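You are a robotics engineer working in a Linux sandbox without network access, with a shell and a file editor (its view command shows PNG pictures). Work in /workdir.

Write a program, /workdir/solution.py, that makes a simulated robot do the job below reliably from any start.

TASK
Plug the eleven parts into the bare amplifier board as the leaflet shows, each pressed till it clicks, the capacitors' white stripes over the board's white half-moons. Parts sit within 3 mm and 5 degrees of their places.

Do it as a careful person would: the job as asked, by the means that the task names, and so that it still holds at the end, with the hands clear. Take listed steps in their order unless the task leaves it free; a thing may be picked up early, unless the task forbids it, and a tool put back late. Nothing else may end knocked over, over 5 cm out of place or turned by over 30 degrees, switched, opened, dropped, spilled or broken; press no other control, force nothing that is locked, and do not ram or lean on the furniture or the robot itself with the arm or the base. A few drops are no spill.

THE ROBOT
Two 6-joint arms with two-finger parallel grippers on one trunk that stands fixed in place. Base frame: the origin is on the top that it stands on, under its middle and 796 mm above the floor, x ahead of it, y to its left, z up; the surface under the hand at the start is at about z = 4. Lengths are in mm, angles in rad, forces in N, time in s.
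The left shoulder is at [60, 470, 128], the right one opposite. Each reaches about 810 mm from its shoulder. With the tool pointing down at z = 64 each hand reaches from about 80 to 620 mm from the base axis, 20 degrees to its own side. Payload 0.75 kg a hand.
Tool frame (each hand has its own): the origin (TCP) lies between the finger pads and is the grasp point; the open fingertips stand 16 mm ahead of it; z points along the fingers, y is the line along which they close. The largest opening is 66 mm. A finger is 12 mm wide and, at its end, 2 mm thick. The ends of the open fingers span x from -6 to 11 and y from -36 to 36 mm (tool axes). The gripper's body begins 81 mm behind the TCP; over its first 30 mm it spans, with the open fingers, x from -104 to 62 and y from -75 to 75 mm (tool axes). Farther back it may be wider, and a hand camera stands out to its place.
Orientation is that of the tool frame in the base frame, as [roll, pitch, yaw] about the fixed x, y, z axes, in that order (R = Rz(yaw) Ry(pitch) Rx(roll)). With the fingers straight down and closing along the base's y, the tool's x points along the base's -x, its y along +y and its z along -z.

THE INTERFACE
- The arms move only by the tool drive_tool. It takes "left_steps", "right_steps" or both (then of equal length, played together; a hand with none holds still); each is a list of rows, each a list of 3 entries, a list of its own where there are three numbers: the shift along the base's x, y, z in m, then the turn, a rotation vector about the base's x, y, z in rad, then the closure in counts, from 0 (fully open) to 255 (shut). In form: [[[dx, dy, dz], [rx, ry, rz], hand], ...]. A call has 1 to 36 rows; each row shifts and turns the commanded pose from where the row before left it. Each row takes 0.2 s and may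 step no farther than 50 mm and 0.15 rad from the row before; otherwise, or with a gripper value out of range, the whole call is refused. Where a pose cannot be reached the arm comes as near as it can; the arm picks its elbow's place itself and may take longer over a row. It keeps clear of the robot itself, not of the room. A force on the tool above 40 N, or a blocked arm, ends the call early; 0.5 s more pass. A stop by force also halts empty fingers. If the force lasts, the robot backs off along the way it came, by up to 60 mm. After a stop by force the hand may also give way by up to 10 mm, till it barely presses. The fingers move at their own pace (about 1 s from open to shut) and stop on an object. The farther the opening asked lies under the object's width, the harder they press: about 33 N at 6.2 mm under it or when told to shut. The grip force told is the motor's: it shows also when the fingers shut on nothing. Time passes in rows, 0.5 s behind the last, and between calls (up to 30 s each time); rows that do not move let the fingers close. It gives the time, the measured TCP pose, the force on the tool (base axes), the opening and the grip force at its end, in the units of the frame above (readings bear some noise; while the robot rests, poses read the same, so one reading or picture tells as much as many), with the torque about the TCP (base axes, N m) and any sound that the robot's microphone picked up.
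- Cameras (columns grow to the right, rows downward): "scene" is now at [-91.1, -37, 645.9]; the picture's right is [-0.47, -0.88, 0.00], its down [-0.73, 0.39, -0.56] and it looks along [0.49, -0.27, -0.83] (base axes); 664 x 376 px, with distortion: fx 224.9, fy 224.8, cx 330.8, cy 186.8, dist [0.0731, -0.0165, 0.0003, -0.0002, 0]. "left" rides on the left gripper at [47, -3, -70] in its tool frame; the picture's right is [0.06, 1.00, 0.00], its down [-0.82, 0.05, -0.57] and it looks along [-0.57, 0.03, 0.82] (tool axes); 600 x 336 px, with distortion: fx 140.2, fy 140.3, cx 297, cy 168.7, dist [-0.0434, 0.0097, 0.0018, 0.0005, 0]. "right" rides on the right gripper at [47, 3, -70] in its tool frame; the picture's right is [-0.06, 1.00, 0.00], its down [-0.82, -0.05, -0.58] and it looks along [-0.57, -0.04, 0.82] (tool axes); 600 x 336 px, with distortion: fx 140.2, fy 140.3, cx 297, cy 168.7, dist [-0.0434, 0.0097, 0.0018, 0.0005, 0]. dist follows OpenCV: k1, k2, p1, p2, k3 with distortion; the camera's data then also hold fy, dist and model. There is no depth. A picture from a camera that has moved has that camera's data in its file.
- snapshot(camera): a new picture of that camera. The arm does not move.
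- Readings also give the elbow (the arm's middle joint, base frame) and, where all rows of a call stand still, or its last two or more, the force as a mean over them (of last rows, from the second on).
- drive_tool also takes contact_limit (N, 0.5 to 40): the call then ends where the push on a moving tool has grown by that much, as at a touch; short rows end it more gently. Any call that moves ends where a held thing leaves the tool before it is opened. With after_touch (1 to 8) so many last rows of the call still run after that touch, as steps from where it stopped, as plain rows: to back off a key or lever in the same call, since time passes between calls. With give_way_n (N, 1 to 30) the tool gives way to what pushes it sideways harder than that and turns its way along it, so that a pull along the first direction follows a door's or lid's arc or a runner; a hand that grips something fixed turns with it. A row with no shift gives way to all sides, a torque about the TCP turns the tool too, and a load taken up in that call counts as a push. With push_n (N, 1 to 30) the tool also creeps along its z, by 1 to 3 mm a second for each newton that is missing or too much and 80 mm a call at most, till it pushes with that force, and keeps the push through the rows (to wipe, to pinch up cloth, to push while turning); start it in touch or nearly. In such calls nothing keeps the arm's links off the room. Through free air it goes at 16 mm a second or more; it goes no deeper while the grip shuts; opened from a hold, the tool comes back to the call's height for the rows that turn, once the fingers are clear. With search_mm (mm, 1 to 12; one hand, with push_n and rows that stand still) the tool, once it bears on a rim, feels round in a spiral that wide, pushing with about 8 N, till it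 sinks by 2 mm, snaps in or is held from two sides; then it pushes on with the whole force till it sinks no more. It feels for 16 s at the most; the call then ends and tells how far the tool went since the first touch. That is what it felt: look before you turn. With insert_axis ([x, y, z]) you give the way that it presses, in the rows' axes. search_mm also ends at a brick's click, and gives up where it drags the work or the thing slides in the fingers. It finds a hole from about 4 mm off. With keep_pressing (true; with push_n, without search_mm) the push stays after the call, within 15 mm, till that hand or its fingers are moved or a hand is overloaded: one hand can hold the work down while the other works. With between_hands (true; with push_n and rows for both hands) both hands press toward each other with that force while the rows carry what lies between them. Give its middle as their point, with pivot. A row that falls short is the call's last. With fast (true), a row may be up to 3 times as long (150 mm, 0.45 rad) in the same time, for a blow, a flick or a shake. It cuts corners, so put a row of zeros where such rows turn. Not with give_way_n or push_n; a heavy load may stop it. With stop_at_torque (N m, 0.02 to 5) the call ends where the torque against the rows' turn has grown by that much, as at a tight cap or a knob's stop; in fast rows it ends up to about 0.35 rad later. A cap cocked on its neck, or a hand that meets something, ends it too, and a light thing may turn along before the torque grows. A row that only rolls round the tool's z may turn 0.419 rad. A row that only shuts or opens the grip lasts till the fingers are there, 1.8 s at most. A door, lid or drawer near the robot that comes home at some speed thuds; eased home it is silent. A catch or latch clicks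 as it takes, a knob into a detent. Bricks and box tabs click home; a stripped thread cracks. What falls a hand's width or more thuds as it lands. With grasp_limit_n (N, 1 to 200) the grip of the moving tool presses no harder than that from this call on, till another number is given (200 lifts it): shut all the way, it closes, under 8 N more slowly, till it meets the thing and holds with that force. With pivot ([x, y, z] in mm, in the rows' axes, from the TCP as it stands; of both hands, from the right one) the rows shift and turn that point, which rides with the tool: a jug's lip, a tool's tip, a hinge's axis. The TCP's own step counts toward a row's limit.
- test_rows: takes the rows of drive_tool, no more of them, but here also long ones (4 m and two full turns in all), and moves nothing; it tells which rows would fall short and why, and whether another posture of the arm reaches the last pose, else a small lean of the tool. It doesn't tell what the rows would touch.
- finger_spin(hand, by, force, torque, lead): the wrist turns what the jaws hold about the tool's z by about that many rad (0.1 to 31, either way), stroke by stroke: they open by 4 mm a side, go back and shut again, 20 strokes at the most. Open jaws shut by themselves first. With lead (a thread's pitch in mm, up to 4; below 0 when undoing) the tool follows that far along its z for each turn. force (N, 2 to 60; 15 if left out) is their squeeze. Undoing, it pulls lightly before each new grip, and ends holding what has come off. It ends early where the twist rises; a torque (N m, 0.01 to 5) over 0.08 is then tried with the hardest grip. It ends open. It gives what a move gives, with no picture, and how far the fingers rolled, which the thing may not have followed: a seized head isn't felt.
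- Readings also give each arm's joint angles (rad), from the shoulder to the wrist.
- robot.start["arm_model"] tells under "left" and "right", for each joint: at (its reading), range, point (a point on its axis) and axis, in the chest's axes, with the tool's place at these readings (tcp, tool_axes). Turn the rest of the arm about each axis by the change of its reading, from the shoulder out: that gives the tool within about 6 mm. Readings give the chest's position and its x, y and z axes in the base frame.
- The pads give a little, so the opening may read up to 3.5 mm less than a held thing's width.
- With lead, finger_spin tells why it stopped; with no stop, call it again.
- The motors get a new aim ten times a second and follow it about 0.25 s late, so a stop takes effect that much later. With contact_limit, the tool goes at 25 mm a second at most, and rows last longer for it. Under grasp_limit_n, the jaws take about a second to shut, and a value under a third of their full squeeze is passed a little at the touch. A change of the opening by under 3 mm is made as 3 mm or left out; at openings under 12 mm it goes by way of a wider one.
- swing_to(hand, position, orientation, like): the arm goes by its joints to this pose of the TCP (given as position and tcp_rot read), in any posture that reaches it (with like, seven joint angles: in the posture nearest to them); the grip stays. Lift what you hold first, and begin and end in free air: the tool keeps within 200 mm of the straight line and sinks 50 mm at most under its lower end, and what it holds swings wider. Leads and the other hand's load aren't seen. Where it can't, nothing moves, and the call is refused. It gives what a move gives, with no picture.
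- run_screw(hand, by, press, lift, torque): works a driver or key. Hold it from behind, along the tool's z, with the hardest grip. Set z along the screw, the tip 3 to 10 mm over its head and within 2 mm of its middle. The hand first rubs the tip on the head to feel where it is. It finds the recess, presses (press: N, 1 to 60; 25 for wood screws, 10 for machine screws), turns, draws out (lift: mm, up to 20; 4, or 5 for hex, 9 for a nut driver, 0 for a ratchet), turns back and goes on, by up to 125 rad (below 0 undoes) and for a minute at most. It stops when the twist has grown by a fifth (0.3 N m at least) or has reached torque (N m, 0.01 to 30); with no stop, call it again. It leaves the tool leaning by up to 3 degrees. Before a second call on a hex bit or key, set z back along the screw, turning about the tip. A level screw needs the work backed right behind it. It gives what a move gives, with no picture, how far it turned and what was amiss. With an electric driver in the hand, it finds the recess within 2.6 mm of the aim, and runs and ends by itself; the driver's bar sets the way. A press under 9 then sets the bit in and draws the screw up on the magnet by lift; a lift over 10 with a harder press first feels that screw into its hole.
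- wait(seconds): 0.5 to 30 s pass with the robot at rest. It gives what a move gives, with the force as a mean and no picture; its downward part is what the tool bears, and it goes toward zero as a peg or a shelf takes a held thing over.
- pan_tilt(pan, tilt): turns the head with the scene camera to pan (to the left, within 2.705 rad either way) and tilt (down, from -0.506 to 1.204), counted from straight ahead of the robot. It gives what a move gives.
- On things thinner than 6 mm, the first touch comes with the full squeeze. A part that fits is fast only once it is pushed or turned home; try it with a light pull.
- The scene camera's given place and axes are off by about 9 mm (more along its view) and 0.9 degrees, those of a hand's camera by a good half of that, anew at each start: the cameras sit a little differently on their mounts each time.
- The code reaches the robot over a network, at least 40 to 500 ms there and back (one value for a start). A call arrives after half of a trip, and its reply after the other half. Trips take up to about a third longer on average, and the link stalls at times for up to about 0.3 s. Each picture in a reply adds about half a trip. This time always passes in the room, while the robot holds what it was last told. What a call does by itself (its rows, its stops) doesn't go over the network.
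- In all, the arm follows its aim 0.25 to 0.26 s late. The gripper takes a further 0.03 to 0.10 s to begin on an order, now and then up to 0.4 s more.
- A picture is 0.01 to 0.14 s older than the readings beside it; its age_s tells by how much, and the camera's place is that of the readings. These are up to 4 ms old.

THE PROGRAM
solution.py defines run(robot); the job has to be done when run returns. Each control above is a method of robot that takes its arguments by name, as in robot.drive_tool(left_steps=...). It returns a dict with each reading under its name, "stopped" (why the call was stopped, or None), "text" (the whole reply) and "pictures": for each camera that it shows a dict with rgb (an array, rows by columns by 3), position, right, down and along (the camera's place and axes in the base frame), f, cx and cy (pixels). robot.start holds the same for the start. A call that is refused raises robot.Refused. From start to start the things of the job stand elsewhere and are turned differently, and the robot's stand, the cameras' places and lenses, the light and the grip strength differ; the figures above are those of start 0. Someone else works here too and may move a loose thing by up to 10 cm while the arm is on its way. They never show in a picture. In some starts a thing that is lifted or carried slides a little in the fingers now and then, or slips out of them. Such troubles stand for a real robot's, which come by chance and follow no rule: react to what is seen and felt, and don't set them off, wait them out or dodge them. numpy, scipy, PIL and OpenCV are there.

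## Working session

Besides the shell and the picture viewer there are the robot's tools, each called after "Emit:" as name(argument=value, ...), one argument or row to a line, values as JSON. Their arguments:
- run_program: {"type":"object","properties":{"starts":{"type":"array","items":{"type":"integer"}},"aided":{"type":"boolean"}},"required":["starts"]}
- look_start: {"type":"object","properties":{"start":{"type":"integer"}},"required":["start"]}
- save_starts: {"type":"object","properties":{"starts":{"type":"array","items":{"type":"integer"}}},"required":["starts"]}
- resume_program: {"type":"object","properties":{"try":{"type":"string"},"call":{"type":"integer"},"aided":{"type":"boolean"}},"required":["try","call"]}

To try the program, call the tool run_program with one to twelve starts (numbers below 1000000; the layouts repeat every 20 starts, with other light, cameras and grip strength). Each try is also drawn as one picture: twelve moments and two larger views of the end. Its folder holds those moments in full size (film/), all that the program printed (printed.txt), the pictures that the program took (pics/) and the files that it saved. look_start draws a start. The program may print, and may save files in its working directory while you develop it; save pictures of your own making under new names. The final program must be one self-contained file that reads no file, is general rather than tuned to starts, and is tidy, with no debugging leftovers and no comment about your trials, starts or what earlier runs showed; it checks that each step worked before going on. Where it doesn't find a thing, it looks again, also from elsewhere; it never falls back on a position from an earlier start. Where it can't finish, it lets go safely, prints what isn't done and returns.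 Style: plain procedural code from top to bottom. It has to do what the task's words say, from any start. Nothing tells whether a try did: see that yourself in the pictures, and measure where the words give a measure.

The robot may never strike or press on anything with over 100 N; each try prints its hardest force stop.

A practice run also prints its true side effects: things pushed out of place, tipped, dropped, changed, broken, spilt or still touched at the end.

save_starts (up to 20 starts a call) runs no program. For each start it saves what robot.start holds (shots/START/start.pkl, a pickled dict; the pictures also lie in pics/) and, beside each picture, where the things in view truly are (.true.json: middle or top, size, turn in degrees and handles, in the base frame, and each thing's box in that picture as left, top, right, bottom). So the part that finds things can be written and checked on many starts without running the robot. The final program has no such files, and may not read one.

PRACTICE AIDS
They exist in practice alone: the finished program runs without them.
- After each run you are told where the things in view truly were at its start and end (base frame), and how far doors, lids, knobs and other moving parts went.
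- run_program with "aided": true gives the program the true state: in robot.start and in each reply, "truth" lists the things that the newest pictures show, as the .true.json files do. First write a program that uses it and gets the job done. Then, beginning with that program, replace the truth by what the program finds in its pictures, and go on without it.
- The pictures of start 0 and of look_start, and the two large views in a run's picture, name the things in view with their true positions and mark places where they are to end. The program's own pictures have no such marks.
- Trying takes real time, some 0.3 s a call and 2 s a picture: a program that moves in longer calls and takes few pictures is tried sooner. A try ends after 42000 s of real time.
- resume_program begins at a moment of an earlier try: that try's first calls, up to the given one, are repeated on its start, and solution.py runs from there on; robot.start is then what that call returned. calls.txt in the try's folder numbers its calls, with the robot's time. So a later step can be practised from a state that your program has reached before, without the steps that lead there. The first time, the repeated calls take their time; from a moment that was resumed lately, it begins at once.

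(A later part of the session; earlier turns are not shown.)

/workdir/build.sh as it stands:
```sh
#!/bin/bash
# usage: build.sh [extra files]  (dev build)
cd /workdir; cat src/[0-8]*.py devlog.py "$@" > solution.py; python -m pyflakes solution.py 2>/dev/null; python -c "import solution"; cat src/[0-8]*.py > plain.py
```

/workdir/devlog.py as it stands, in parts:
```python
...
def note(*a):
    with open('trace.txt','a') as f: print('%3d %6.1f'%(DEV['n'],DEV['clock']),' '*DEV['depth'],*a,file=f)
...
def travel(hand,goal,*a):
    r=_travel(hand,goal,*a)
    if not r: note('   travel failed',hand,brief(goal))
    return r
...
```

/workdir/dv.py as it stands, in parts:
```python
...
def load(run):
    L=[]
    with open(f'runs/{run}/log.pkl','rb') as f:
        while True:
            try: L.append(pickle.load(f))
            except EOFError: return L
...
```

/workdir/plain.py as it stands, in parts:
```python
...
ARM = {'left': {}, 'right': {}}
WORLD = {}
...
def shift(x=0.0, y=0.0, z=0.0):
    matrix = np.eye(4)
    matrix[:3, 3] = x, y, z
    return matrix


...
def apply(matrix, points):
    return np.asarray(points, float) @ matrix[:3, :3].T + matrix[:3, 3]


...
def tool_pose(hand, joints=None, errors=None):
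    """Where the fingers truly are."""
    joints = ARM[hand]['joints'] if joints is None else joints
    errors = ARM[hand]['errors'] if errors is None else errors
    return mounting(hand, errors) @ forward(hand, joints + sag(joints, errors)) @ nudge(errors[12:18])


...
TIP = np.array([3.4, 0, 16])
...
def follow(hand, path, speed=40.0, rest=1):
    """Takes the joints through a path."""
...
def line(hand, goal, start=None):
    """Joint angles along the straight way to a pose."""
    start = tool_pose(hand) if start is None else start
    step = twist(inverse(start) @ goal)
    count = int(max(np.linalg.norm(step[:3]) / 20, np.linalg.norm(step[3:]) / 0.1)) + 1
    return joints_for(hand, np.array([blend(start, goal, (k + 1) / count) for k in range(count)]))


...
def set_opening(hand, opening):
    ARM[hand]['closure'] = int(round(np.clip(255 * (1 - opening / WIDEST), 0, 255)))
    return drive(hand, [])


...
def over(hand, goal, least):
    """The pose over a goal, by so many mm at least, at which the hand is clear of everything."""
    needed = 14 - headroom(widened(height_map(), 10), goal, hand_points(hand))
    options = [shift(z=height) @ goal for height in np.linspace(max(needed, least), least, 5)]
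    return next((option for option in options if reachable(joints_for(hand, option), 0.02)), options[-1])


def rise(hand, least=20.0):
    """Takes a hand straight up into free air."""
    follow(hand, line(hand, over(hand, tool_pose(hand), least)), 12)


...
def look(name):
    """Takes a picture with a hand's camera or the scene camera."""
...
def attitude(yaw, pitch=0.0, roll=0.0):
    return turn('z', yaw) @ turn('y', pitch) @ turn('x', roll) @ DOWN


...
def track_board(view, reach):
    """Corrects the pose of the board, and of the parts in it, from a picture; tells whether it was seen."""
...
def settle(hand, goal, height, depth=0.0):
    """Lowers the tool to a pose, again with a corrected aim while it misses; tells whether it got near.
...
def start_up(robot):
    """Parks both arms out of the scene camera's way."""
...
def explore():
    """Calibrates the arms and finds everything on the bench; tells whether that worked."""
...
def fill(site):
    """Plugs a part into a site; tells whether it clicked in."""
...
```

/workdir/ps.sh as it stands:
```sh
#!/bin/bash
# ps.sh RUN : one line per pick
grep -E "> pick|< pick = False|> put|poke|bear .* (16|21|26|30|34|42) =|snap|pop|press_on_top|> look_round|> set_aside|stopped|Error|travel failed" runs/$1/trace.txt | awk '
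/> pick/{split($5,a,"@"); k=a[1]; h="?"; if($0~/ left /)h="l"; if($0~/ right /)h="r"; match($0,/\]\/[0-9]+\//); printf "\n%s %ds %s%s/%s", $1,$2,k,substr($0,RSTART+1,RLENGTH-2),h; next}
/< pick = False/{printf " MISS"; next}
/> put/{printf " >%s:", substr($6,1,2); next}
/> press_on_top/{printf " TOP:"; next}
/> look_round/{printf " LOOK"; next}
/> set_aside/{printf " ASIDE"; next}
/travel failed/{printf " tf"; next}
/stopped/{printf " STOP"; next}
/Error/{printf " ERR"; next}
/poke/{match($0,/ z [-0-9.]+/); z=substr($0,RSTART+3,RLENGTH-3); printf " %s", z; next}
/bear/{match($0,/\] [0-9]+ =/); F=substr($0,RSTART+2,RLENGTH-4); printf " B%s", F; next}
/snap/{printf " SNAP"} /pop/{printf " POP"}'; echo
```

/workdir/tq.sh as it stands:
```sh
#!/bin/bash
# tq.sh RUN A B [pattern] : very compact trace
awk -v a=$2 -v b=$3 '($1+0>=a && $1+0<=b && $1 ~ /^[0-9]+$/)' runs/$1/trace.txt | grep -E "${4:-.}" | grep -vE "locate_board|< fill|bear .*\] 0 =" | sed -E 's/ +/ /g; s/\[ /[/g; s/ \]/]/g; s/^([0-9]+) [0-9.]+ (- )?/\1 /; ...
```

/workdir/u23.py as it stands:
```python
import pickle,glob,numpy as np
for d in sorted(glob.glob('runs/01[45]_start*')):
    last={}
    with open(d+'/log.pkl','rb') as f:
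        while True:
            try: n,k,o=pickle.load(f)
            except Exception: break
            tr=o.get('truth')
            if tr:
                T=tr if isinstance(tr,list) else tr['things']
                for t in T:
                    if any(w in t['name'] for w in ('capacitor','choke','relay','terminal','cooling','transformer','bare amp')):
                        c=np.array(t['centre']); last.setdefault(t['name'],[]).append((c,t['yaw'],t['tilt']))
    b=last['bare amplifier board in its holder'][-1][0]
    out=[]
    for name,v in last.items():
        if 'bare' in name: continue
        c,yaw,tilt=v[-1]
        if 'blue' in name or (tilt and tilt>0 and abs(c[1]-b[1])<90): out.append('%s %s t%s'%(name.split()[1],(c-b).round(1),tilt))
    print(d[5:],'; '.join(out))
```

```bash
cd /workdir && cat > u24.py <<'EOF'
import pickle,sys,numpy as np,re
run,word,a,b=sys.argv[1],sys.argv[2],int(sys.argv[3]),int(sys.argv[4])
tr={}
for l in open(f'runs/{run}/trace.txt'):
    w=l.split()
    if w and w[0].isdigit(): tr.setdefault(int(w[0]),[]).append(re.sub(r' +',' ',' '.join(w[2:])))
i=0;prev=None;bo=None
with open(f'runs/{run}/log.pkl','rb') as f:
    while True:
        try: n,k,o=pickle.load(f)
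        except Exception: break
        i+=1; t=o.get('truth')
        if not t: continue
        T=t if isinstance(t,list) else t['things']
        for x in T:
            if 'bare' in x['name']: bo=np.array(x['centre'])
        if not a<=i<=b: continue
        s=' '.join('%s y%s t%s'%((np.array(x['centre'])-bo).round(1),x['yaw'],x['tilt']) for x in T if word in x['name'] and abs(x['centre'][1]-bo[1])<90)
        m=' | '.join(tr.get(i,[])); m=re.sub(r'bear \w+ \[[^]]*\]','B',m); m=re.sub(r'poke \w+ board\S*.*?\]/\S+','poke',m)
        if s!=prev or 'snap' in m or len(sys.argv)>5: print(i,s,'::',m[:110])
        prev=s
EOF
python - <<'EOF'
import pickle
with open('/workdir/runs/015_start130/log.pkl','rb') as f:
    for _ in range(100): n,k,o=pickle.load(f)
    while not o.get('truth'): n,k,o=pickle.load(f)
    t=o['truth']; T=t if isinstance(t,list) else t['things']; print([x for x in T if 'capac' in x['name']][:1])
EOF
./ps.sh 015_start130 | grep -E "blue|tall"; ./ps.sh 014_start119 | grep -E "blue|tall"; ./ps.sh 015_start137 | grep -E "blue|tall"
```

```text
[{'name': 'tall black striped capacitor', 'centre': [387.0, -255.0, 29.0], 'size': [18.0, 18.0, 37.0], 'yaw': 90.0, 'tilt': 0, 'foot_top_z': [10.0, 47.0]}]
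408 817s blue/90/r MISS
426 882s blue/88/r >sl: 4.5 2.9
450 931s blue/0/r >bo: 5.8 5.0 SNAP
677 1399s tall/0/r >bo: 5.2 3.3 SNAP
703 1456s tall/0/r >bo: 4.5 3.7 SNAP B16
269 556s blue/90/r >gr:
297 639s blue/88/r >sl: 4.3 1.9
322 688s blue/0/r MISS
338 740s blue/0/r >bo: 5.7 5.1 TOP: SNAP B16
436 949s tall/0/r MISS
447 975s tall/0/r MISS
458 1007s tall/0/r >bo: 5.9 3.4 SNAP B16
482 1059s tall/0/r >bo: 4.1 5.0 B16 B21 B26 TOP: SNAP B16
255 493s blue/0/r >bo: 5.2 5.2 SNAP
381 811s tall/0/r >bo: 4.9 5.6 4.3 B16 B21 B21 B26 TOP: B16 SNAP B21
427 905s tall/89/r >gr:
455 980s tall/90/r >sl: 5.8 1.7
479 1025s tall/0/r >bo: 4.6 5.9 5.6 5.8 5.6 5.5 6.5 5.6 >bo: 5.9 5.9 6.7 6.3 5.7 6.2 5.5 B16 SNAP B21
```

```bash
cd /workdir && echo 130; python u24.py 015_start130 blue 458 520; echo 119; python u24.py 014_start119 blue 348 400;  python u24.py 014_start119 tall 465 560; echo 137; python u24.py 015_start137 tall 500 560
```

```text
130
458  :: - set_opening right 0 = True op 11.6
461 [ -1. -46.  47.] y-94.0 t0 :: 
463 [  2. -45.  31.] y-93.0 t0 :: 
464 [  3. -47.  23.] y-94.0 t0 :: 
467 [ -1. -44.  24.] y-93.0 t0 :: 
468 [ -1. -45.  22.] y-93.0 t0 :: - B 10 = True moved [-0.1 -0.1 -1.5] F [3.9, 3.6, 11.1] yaw -89.4 Mz 0.03 | - poke [-0.16 0.47 -0. ] = [-0.02 
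470 [ -1. -45.  20.] y-92.0 t0 :: - B 14 = True moved [ 0.1 -0.1 -1.1] F [4.6, 4.9, 18.1] yaw -89.1 Mz 0.07
471 [ -1. -45.  20.] y-92.0 t1 :: - B 14 = True moved [ 0. -0.1 -0.1] F [3.5, 3.9, 19.1] yaw -89.0 Mz 0.04
472 [ -1. -45.  20.] y-91.0 t1 :: - B 15 5.71 = True moved [-0.1 -0.5 -1.3] F [3.2, 4.5, 20.3] yaw -83.5 Mz 0.00
473 [ -1. -46.  20.] y-93.0 t3 :: - B 15 -11.43 = True moved [-0.4 -1.1 -2.9] F [4.3, 3.8, 17.9] yaw -94.2 Mz 0.10
474 [ -1. -47.  18.] y-90.0 t6 :: !! right snap None | - B 15 5.71 = True moved [ 0.2 -0.9 -2.6] F [4.2, 3.3, 16.1] yaw -88.9 Mz -0.02 | - ancho
475 [ -1. -47.  18.] y-91.0 t6 :: - B 0 = True moved [-0. 0. 0.1] F [0.7, 0.6, -1.6] yaw -89.2 Mz -0.01
119
348  :: - measure_grip right view = None [ 0.7 -0.1 0. ] [ 0. -0. -1.7] op 11.5 g3.09 m0.43 n399 TR d[0.3 1.1 1.5] yaw
349 [ -1. -47.  47.] y-93.0 t0 :: 
352 [  4. -46.  32.] y-92.0 t1 :: 
353 [  4. -45.  23.] y-93.0 t0 :: 
356 [  0. -46.  23.] y-91.0 t0 :: 
357 [  0. -46.  22.] y-91.0 t0 :: - B 10 = True moved [-0.1 -0.1 -1.2] F [2.7, 2.7, 12.8] yaw 89.7 Mz 0.00 | - poke [ 0.09 -0.39 -0. ] = [ 0.04 
358 [  0. -46.  20.] y-91.0 t0 :: - B 14 = True moved [ 0.3 -0.2 -1.5] F [3.8, 3.6, 17.0] yaw 89.9 Mz 0.01
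360 [  0. -46.  20.] y-89.0 t1 :: - B 15 5.71 = True moved [-0.3 -0.3 -0.8] F [1.5, 1.4, 18.1] yaw 95.2 Mz -0.08
361 [  0. -47.  20.] y-92.0 t2 :: - B 15 -11.43 = True moved [-0. -0.6 -1.9] F [2.7, 1.9, 18.7] yaw 84.4 Mz 0.05
362 [  0. -47.  19.] y-88.0 t4 :: - B 15 5.71 = True moved [-0. -0.7 -3. ] F [2.5, 2.1, 15.8] yaw 89.2 Mz -0.12 | - anchored right 15 = True | -
363 [  0. -48.  19.] y-88.0 t6 :: - B 10 5.71 = True moved [ 0.1 -0.9 -0.8] F [-0.6, -0.1, 13.3] yaw 93.9 Mz -0.14
364 [  0. -48.  19.] y-91.0 t6 :: - B 10 -11.43 = True moved [-0.2 0.1 -1.1] F [0.0, 0.9, 13.3] yaw 83.0 Mz 0.05
365 [  0. -48.  18.] y-87.0 t6 :: - B 10 5.71 = True moved [ 0.1 0. -0.2] F [-1.0, -0.7, 14.5] yaw 87.2 Mz -0.19 | - anchored right 10 = True
367 [  0. -48.  18.] y-90.0 t6 :: - set_opening right 18.40 = True op 18.2
378 [  0. -47.  18.] y-90.0 t5 :: !! right snap None | - B 16 = True moved [-0.9 0.8 -1.2] F [2.9, 4.5, 19.7] yaw -90.3 Mz -0.02
465  :: - set_opening right 0 = True op 16.5
468 [37. 10. 82.] y-90.0 t0 :: 
469 [36.  9. 51.] y-90.0 t0 :: 
471 [36.  8. 50.] y-90.0 t0 :: - measure_grip right view = None [-0.2 0.1 -0. ] [0. 0. 0.] op 16.5 g2.67 m0.27 n969 TR d[ 0.2 -1.2 -0.3] yaw 
472 [40. 10. 35.] y-90.0 t0 :: 
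473 [40. 10. 28.] y-90.0 t0 :: 
476 [36.  9. 28.] y-90.0 t0 :: 
477 [36.  9. 25.] y-90.0 t0 :: - B 10 = True moved [-0.1 0.1 -2.7] F [3.3, 4.5, 12.1] yaw 89.6 Mz 0.00 | - poke [ 0.07 -0.04 -0. ] = [ 0.35 -
478 [36.  9. 24.] y-90.0 t0 :: - B 14 = True moved [ 0. 0.1 -1.3] F [3.4, 4.0, 15.8] yaw 89.6 Mz -0.02 | - work_in right boardT[384.8 -97.4 2
479 [36.  9. 22.] y-90.0 t0 :: !! right snap None | - B 16 = True moved [ 0.1 -0.2 -2.7] F [3.3, 4.9, 19.9] yaw 89.6 Mz -0.05
493 [36.  9. 22.] y-90.0 t0 [ 35. -29.  54.] y-90.0 t0 :: 
494 [36.  9. 22.] y-90.0 t0 [ 34. -29.  54.] y-90.0 t0 :: - measure_grip right view = None [-0.1 0. 0. ] [ 0. 0. -0.] op 16.5 g1.87 m0.44 n1078 TR d[-1.6 -0.7 2.1] yaw 
495 [36.  9. 22.] y-90.0 t0 [ 40. -30.  38.] y-90.0 t0 :: 
496 [36.  9. 22.] y-90.0 t0 [ 39. -29.  28.] y-90.0 t0 :: 
500 [36.  9. 22.] y-90.0 t0 [ 36. -27.  28.] y-90.0 t0 :: 
501 [36.  9. 22.] y-90.0 t0 [ 36. -27.  26.] y-90.0 t0 :: - B 10 = True moved [-0.1 -0.3 -2.1] F [1.5, 1.1, 9.9] yaw -109.6 Mz -0.01 | - poke [-0.08 0.24 0. ] = [0.29 0
502 [36.  9. 22.] y-90.0 t0 [ 36. -28.  26.] y-90.0 t0 :: - B 14 = True moved [-0.1 -0.2 -0.5] F [3.6, 3.0, 16.6] yaw -109.9 Mz -0.02
503 [36.  9. 22.] y-90.0 t0 [ 36. -28.  25.] y-90.0 t0 :: - B 14 = True moved [-0. -0. -0.4] F [3.1, 2.9, 16.1] yaw -109.9 Mz 0.00
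504 [36.  9. 22.] y-90.0 t0 [ 36. -29.  25.] y-90.0 t4 :: - B 15 4.00 = True moved [-0.2 -1.3 -1.5] F [2.3, 1.0, 17.8] yaw -106.5 Mz -0.01
505 [36.  9. 22.] y-90.0 t0 [ 35. -29.  24.] y-92.0 t4 :: - B 15 -8.00 = True moved [-0.3 -0.1 -1.9] F [1.7, 1.2, 18.7] yaw -113.6 Mz 0.13
506 [36.  9. 22.] y-90.0 t0 [ 35. -30.  24.] y-89.0 t6 :: - B 15 4.00 = True moved [-0.2 -0.4 -0.4] F [0.8, 0.0, 16.2] yaw -110.4 Mz -0.10 | - anchored right 15 = False
507 [36.  9. 22.] y-90.0 t0 [ 35. -30.  24.] y-90.0 t6 :: - B 16 = True moved [-0.1 -0. 0. ] F [2.0, 1.8, 19.7] yaw -110.7 Mz -0.05
508 [36.  9. 22.] y-90.0 t0 [ 35. -30.  24.] y-90.0 t7 :: - B 21 = True moved [ 0. -0.2 -0.3] F [2.5, 3.1, 21.6] yaw -110.9 Mz -0.02
509 [36.  9. 22.] y-90.0 t0 [ 35. -30.  23.] y-90.0 t8 :: - B 26 = True moved [-0.1 -0.8 -2.1] F [4.3, 4.2, 24.5] yaw -111.0 Mz 0.03
510 [36.  9. 22.] y-90.0 t0 [ 35. -30.  23.] y-89.0 t8 :: - B 10 4.00 = True moved [ 0.1 -0.3 -0.1] F [0.7, 0.1, 13.0] yaw -108.1 Mz -0.10
511 [36.  9. 22.] y-90.0 t0 [ 35. -30.  23.] y-92.0 t8 :: - B 10 -8.00 = True moved [-0.6 0.3 -0.5] F [1.8, 0.9, 15.7] yaw -115.1 Mz 0.15
512 [36.  9. 22.] y-90.0 t0 [ 35. -30.  23.] y-89.0 t8 :: - B 10 4.00 = True moved [ 0.1 0.1 -0. ] F [0.7, 1.2, 13.1] yaw -112.2 Mz -0.12 | - anchored right 10 = True
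514 [36.  9. 22.] y-90.0 t0 [ 35. -30.  23.] y-90.0 t8 :: - set_opening right 23.70 = True op 23.5
523 [36.  9. 22.] y-90.0 t0 [ 35. -30.  23.] y-90.0 t7 :: 
524 [36.  9. 22.] y-90.0 t0 [ 36. -30.  23.] y-90.0 t7 :: 
525 [36.  9. 22.] y-90.0 t0 [ 35. -30.  22.] y-90.0 t5 :: !! right snap None | - B 16 = True moved [-0.2 1.2 -0.6] F [0.5, 0.8, 18.1] yaw -90.2 Mz -0.02
526 [36.  9. 22.] y-90.0 t0 [ 36. -30.  22.] y-90.0 t5 :: < press_on_top = True | < fill = True
137
500 [36.  9. 22.] y-90.0 t1 [ 36. -27.  28.] y-93.0 t1 :: 
501 [36.  9. 22.] y-90.0 t1 [ 36. -27.  27.] y-92.0 t1 :: - B 10 = True moved [-0.3 -0.3 -1.3] F [2.5, 3.1, 15.9] yaw -90.5 Mz 0.12 | - poke [0.22 0.56 0. ] = [0.29 0.3
502 [36.  9. 22.] y-90.0 t1 [ 36. -29.  29.] y-93.0 t1 :: 
503 [36.  9. 22.] y-90.0 t1 [ 36. -29.  27.] y-93.0 t1 :: - B 10 = True moved [-0. -0.3 -1.5] F [3.4, 2.9, 12.0] yaw -91.3 Mz 0.10 | - poke [-0.1 0.29 -0.01] = [ 0.13 -
504 [36.  9. 22.] y-90.0 t1 [ 36. -28.  29.] y-93.0 t1 :: 
505 [36.  9. 22.] y-90.0 t1 [ 36. -28.  27.] y-92.0 t1 :: - B 10 = True moved [ 0. -0.1 -1.9] F [1.6, 0.8, 11.2] yaw -91.1 Mz 0.10 | - poke [-0.22 0.69 -0. ] = [ 0.17 -
506 [36.  9. 22.] y-90.0 t1 [ 36. -28.  29.] y-93.0 t1 :: 
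507 [36.  9. 22.] y-90.0 t1 [ 36. -28.  27.] y-92.0 t1 :: - B 10 = True moved [-0.3 0. -1.7] F [2.0, 2.9, 12.3] yaw -90.8 Mz 0.12 | - poke [-0.57 0.91 0. ] = [ 0.18 -0.
508 [36.  9. 22.] y-90.0 t1 [ 35. -27.  28.] y-92.0 t2 :: 
510 [36.  9. 22.] y-90.0 t1 [ 36. -28.  29.] y-92.0 t2 :: 
511 [36.  9. 22.] y-90.0 t1 [ 36. -29.  27.] y-92.0 t2 :: - B 10 = True moved [-0. -0.7 -1.6] F [2.5, 1.6, 14.6] yaw -91.1 Mz 0.10 | - poke [-0.36 1.07 -0. ] = [-0.01 -
512 [36.  9. 22.] y-90.0 t1 [ 35. -30.  48.] y-92.0 t2 :: 
514 [36.  9. 22.] y-90.0 t1 [ 35. -27.  52.] y-94.0 t2 :: 
517 [36.  9. 22.] y-90.0 t1 [ 39. -27.  35.] y-94.0 t2 :: 
518 [36.  9. 22.] y-90.0 t1 [ 40. -28.  28.] y-95.0 t1 :: 
519 [36.  9. 22.] y-90.0 t1 [ 40. -28.  28.] y-94.0 t2 :: - B 10 = True moved [-0. -0.1 0.1] F [3.6, 2.1, 16.8] yaw -93.7 Mz 0.02 | - poke [4.20 0 0] 4 = [ 3.81 -0.83 0
521 [36.  9. 22.] y-90.0 t1 [ 36. -28.  29.] y-95.0 t2 :: 
522 [36.  9. 22.] y-90.0 t1 [ 36. -28.  27.] y-94.0 t1 :: - B 10 = True moved [-0.2 -0.5 -1.7] F [3.1, 2.9, 14.2] yaw -93.6 Mz 0.12 | - poke [ 0.16 0.43 -0. ] = [ 0.34 
523 [36.  9. 22.] y-90.0 t1 [ 36. -27.  28.] y-94.0 t2 :: 
525 [36.  9. 22.] y-90.0 t1 [ 36. -27.  28.] y-95.0 t1 :: 
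527 [36.  9. 22.] y-90.0 t1 [ 36. -28.  29.] y-94.0 t1 :: 
528 [36.  9. 22.] y-90.0 t1 [ 36. -29.  27.] y-93.0 t1 :: - B 10 = True moved [-0.2 -0.8 -1.8] F [4.4, 4.3, 12.4] yaw -93.0 Mz 0.04 | - poke [-0.62 0.27 0.01] = [ 0.26 
529 [36.  9. 22.] y-90.0 t1 [ 34. -27.  28.] y-92.0 t1 :: 
531 [36.  9. 22.] y-90.0 t1 [ 36. -27.  29.] y-94.0 t1 :: 
532 [36.  9. 22.] y-90.0 t1 [ 36. -28.  27.] y-94.0 t1 :: - B 10 = True moved [ 0.2 -0.5 -1.5] F [2.4, 2.8, 12.7] yaw -93.9 Mz 0.09 | - poke [-0.59 0.59 -0.01] = [ 0.13
533 [36.  9. 22.] y-90.0 t1 [ 36. -28.  27.] y-92.0 t1 :: - B 14 = True moved [-0.2 -0.3 -0.6] F [1.9, 1.8, 17.0] yaw -93.3 Mz 0.09
534 [36.  9. 22.] y-90.0 t1 [ 36. -28.  26.] y-91.0 t1 :: - B 14 = True moved [-0.1 -0.1 -0.3] F [3.5, 2.2, 16.4] yaw -93.0 Mz 0.10
535 [36.  9. 22.] y-90.0 t1 [ 36. -28.  25.] y-88.0 t1 :: - B 15 4.00 = True moved [ 0.2 -0.5 -1.3] F [4.8, 3.5, 18.3] yaw -90.2 Mz -0.14
536 [36.  9. 22.] y-90.0 t1 [ 36. -29.  24.] y-91.0 t4 :: - B 15 -8.00 = True moved [-0.5 -1. -1.3] F [3.2, 3.2, 18.0] yaw -97.6 Mz 0.08
537 [36.  9. 22.] y-90.0 t1 [ 36. -29.  24.] y-89.0 t4 :: - B 15 4.00 = True moved [ 0.1 -0.2 -0.2] F [2.3, 2.9, 19.2] yaw -94.9 Mz -0.16 | - anchored right 15 = True |
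539 [36.  9. 22.] y-90.0 t1 [ 36. -30.  22.] y-89.0 t5 :: !! right snap None | - B 21 = True moved [ 0.3 -1. -2.2] F [4.9, 4.6, 21.1] yaw -95.5 Mz -0.09
540 [36.  9. 22.] y-90.0 t1 [ 36. -30.  22.] y-90.0 t5 :: - B 0 = True moved [ 0. 0.2 -0.3] F [-0.4, 0.5, -4.7] yaw -95.6 Mz -0.06
```

```bash
cd /workdir && cat > exp6.py <<'EOF'


_bear=bear
def bear(hand,point,force,twisted=0.0,anchor=None):
    p=ARM[hand]['held']
    if p is not None and force>=15: anchor=apply(tool_pose(hand),point)+(0,-0.5,0)
    return _bear(hand,point,force,twisted,anchor)
def top_test(part,yaw,off,opening,forces):
    hand='right'; note('TEST',yaw,off,opening)
    top=shift(0,off,part['shape']['size'][2]); tool=attitude(yaw)@shift(*-TIP)
    set_opening(hand,opening)
    if not travel(hand,over(hand,part['pose']@top@tool,25)): return
    track_board(look(hand),12); seated=part['pose']@top
    settle(hand,shift(z=7)@seated@tool,3); look(hand)
    for level in (3.5,1,-1.5): follow(hand,line(hand,shift(z=level)@seated@tool),4.5)
    anchor=apply(tool_pose(hand),TIP)
    for f in forces: bear(hand,TIP,f,anchor=anchor)
    bear(hand,TIP,0); rise(hand); look(hand)
def job(robot):
    start_up(robot); explore()
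    for site in (6,10,9):
        if not fill(site): continue
        part=[p for p in WORLD['parts'] if p['site']==site][0]; look('right')
        d=part['shape']['size'][0]
        if site!=9: top_test(part,-90,0,d-8,(8,16,21,26))
        top_test(part,0,d/2-2.5,0,(8,16,21,26))
EOF
./build.sh exp6.py
```

```text
(no output)
```

Emit:
run_program(
  starts=[166,172,177],
  aided=true,
)

```text
start 166: the program ran to its end; ended at 525 s after 284 calls; force stops 1, the hardest at 40 N; side effects: none; picture: runs/017_start166/film.png
truly, at the start (base frame, mm): bare amplifier board in its holder middle [357.0, -105.0, 16.0], turned -90.0 degrees; yellow transformer middle [387.0, 145.0, 25.0], turned -90.0 degrees; tall black striped capacitor middle [387.0, -255.0, 29.0], turned 90.0 degrees; tall black striped capacitor middle [387.0, 45.0, 29.0], turned -90.0 degrees; upright cooling block middle [387.0, -355.0, 27.0], turned -90.0 degrees; copper choke coil middle [387.0, -305.0, 23.0], turned -90.0 degrees; red film capacitor middle [279.0, 67.0, 8.0], turned 179.0 degrees; short blue striped capacitor middle [387.0, 95.0, 24.0], turned 90.0 degrees; orange speaker relay middle [327.0, 145.0, 22.0], turned -90.0 degrees; orange speaker relay middle [327.0, -279.0, 22.0], turned -90.0 degrees; green terminal block middle [327.0, 45.0, 21.0], turned -90.0 degrees; green terminal block middle [327.0, -331.0, 21.0], turned -90.0 degrees; amplifier leaflet middle [513.0, -37.0, 147.0], turned -90.0 degrees; pink slotted parts stand middle [357.0, 95.0, 10.0], turned -90.0 degrees; red test probe middle [269.0, -64.0, 6.0], turned 87.0 degrees; black test probe middle [233.0, -49.0, 6.0], turned 91.0 degrees
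truly, at the end (base frame, mm): bare amplifier board in its holder middle [357.0, -105.0, 16.0], turned -90.0 degrees; yellow transformer middle [387.0, 145.0, 25.0], turned -90.0 degrees; tall black striped capacitor middle [393.0, -133.0, 38.0], turned -90.0 degrees; tall black striped capacitor middle [393.0, -95.0, 38.0], turned -90.0 degrees; upright cooling block middle [383.0, -356.0, 27.0], turned -92.0 degrees; copper choke coil middle [384.0, -306.0, 23.0], turned -92.0 degrees; red film capacitor middle [279.0, 67.0, 8.0], turned 179.0 degrees; short blue striped capacitor middle [357.0, -152.0, 33.0], turned -90.0 degrees; orange speaker relay middle [327.0, 145.0, 22.0], turned -90.0 degrees; orange speaker relay middle [325.0, -279.0, 22.0], turned -92.0 degrees; green terminal block middle [327.0, 45.0, 21.0], turned -90.0 degrees; green terminal block middle [324.0, -331.0, 21.0], turned -92.0 degrees; amplifier leaflet middle [517.0, -37.0, 148.0], turned -89.0 degrees; red test probe middle [269.0, -64.0, 6.0], turned 87.0 degrees; black test probe middle [233.0, -49.0, 6.0], turned 91.0 degrees; pink slotted parts stand middle [357.0, 95.0, 10.0], turned -90.0 degrees
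truly, parts that move: multimeter range dial turns from -120 (shut) to 80 (open) degrees: 0 at the start, 0 to 0 on the way, 0 at the end
fast 3 524

start 172: the program ran to its end; ended at 451 s after 251 calls; force stops 0; side effects: none; picture: runs/017_start172/film.png
truly, at the start (base frame, mm): bare amplifier board in its holder middle [357.0, -105.0, 16.0], turned -90.0 degrees; yellow transformer middle [386.0, 138.0, 25.0], turned -91.0 degrees; tall black striped capacitor middle [387.0, -255.0, 29.0], turned 90.0 degrees; tall black striped capacitor middle [383.0, 38.0, 29.0], turned -91.0 degrees; upright cooling block middle [387.0, -355.0, 27.0], turned -90.0 degrees; copper choke coil middle [387.0, -305.0, 23.0], turned -90.0 degrees; red film capacitor middle [324.0, 90.0, 23.0], turned -91.0 degrees; short blue striped capacitor middle [384.0, 88.0, 24.0], turned 89.0 degrees; orange speaker relay middle [326.0, 140.0, 22.0], turned -91.0 degrees; orange speaker relay middle [327.0, -279.0, 22.0], turned -90.0 degrees; green terminal block middle [323.0, 40.0, 21.0], turned -91.0 degrees; green terminal block middle [327.0, -331.0, 21.0], turned -90.0 degrees; pink slotted parts stand middle [354.0, 89.0, 10.0], turned -91.0 degrees; amplifier leaflet middle [513.0, -37.0, 147.0], turned -90.0 degrees; cream power strip middle [409.0, 253.0, 17.0], turned -147.0 degrees; red test probe middle [269.0, -64.0, 6.0], turned 87.0 degrees
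truly, at the end (base frame, mm): bare amplifier board in its holder middle [357.0, -105.0, 16.0], turned -90.0 degrees; yellow transformer middle [386.0, 139.0, 25.0], turned -91.0 degrees; tall black striped capacitor middle [393.0, -95.0, 38.0], turned -90.0 degrees; tall black striped capacitor middle [393.0, -134.0, 38.0], turned -90.0 degrees; upright cooling block middle [387.0, -355.0, 27.0], turned -90.0 degrees; copper choke coil middle [387.0, -305.0, 23.0], turned -90.0 degrees; red film capacitor middle [325.0, 90.0, 23.0], turned -90.0 degrees; short blue striped capacitor middle [357.0, -152.0, 33.0], turned -90.0 degrees; orange speaker relay middle [326.0, 140.0, 22.0], turned -91.0 degrees; orange speaker relay middle [327.0, -279.0, 22.0], turned -90.0 degrees; green terminal block middle [324.0, 40.0, 21.0], turned -92.0 degrees; green terminal block middle [327.0, -331.0, 21.0], turned -90.0 degrees; amplifier leaflet middle [516.0, -37.0, 148.0], turned -89.0 degrees; red test probe middle [269.0, -64.0, 6.0], turned 87.0 degrees; black test probe middle [233.0, -49.0, 6.0], turned 91.0 degrees; pink slotted parts stand middle [354.0, 89.0, 10.0], turned -91.0 degrees
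truly, parts that move: multimeter range dial turns from -120 (shut) to 80 (open) degrees: 0 at the start, 0 to 0 on the way, 0 at the end
fast 3 451

start 177: the program ran to its end; ended at 667 s after 323 calls; force stops 0; side effects: none; picture: runs/017_start177/film.png
truly, at the start (base frame, mm): bare amplifier board in its holder middle [357.0, -155.0, 16.0], turned -90.0 degrees; yellow transformer middle [387.0, 95.0, 25.0], turned -90.0 degrees; tall black striped capacitor middle [387.0, -305.0, 29.0], turned 90.0 degrees; tall black striped capacitor middle [228.0, 37.0, 9.0], turned -173.0 degrees; upright cooling block middle [387.0, -405.0, 27.0], turned -90.0 degrees; copper choke coil middle [387.0, -355.0, 23.0], turned -90.0 degrees; red film capacitor middle [327.0, 45.0, 23.0], turned -90.0 degrees; short blue striped capacitor middle [387.0, 45.0, 24.0], turned 90.0 degrees; orange speaker relay middle [327.0, 95.0, 22.0], turned -90.0 degrees; orange speaker relay middle [327.0, -329.0, 22.0], turned -90.0 degrees; green terminal block middle [282.0, -46.0, 9.0], turned 123.0 degrees; green terminal block middle [327.0, -381.0, 21.0], turned -90.0 degrees; pink slotted parts stand middle [357.0, 45.0, 10.0], turned -90.0 degrees; solder spool middle [471.0, -345.0, 26.0], turned -65.0 degrees; white slotted parts stand middle [357.0, -355.0, 10.0], turned -90.0 degrees; amplifier leaflet middle [513.0, -87.0, 147.0], turned -90.0 degrees
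truly, at the end (base frame, mm): bare amplifier board in its holder middle [357.0, -155.0, 16.0], turned -90.0 degrees; yellow transformer middle [387.0, 94.0, 25.0], turned -90.0 degrees; tall black striped capacitor middle [393.0, -183.0, 38.0], turned -90.0 degrees; tall black striped capacitor middle [393.0, -145.0, 38.0], turned -90.0 degrees; upright cooling block middle [385.0, -405.0, 27.0], turned -90.0 degrees; copper choke coil middle [386.0, -355.0, 23.0], turned -90.0 degrees; red film capacitor middle [327.0, 44.0, 23.0], turned -90.0 degrees; short blue striped capacitor middle [357.0, -202.0, 33.0], turned -90.0 degrees; orange speaker relay middle [327.0, 94.0, 22.0], turned -90.0 degrees; orange speaker relay middle [326.0, -329.0, 22.0], turned -90.0 degrees; green terminal block middle [282.0, -46.0, 9.0], turned 123.0 degrees; green terminal block middle [326.0, -381.0, 21.0], turned -90.0 degrees; amplifier leaflet middle [517.0, -87.0, 148.0], turned -89.0 degrees; red test probe middle [269.0, -114.0, 6.0], turned 87.0 degrees; black test probe middle [233.0, -99.0, 6.0], turned 91.0 degrees; pink slotted parts stand middle [357.0, 44.0, 10.0], turned -90.0 degrees
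truly, parts that move: multimeter range dial turns from -120 (shut) to 80 (open) degrees: 0 at the start, 0 to 0 on the way, 0 at the end
fast 3 666
```

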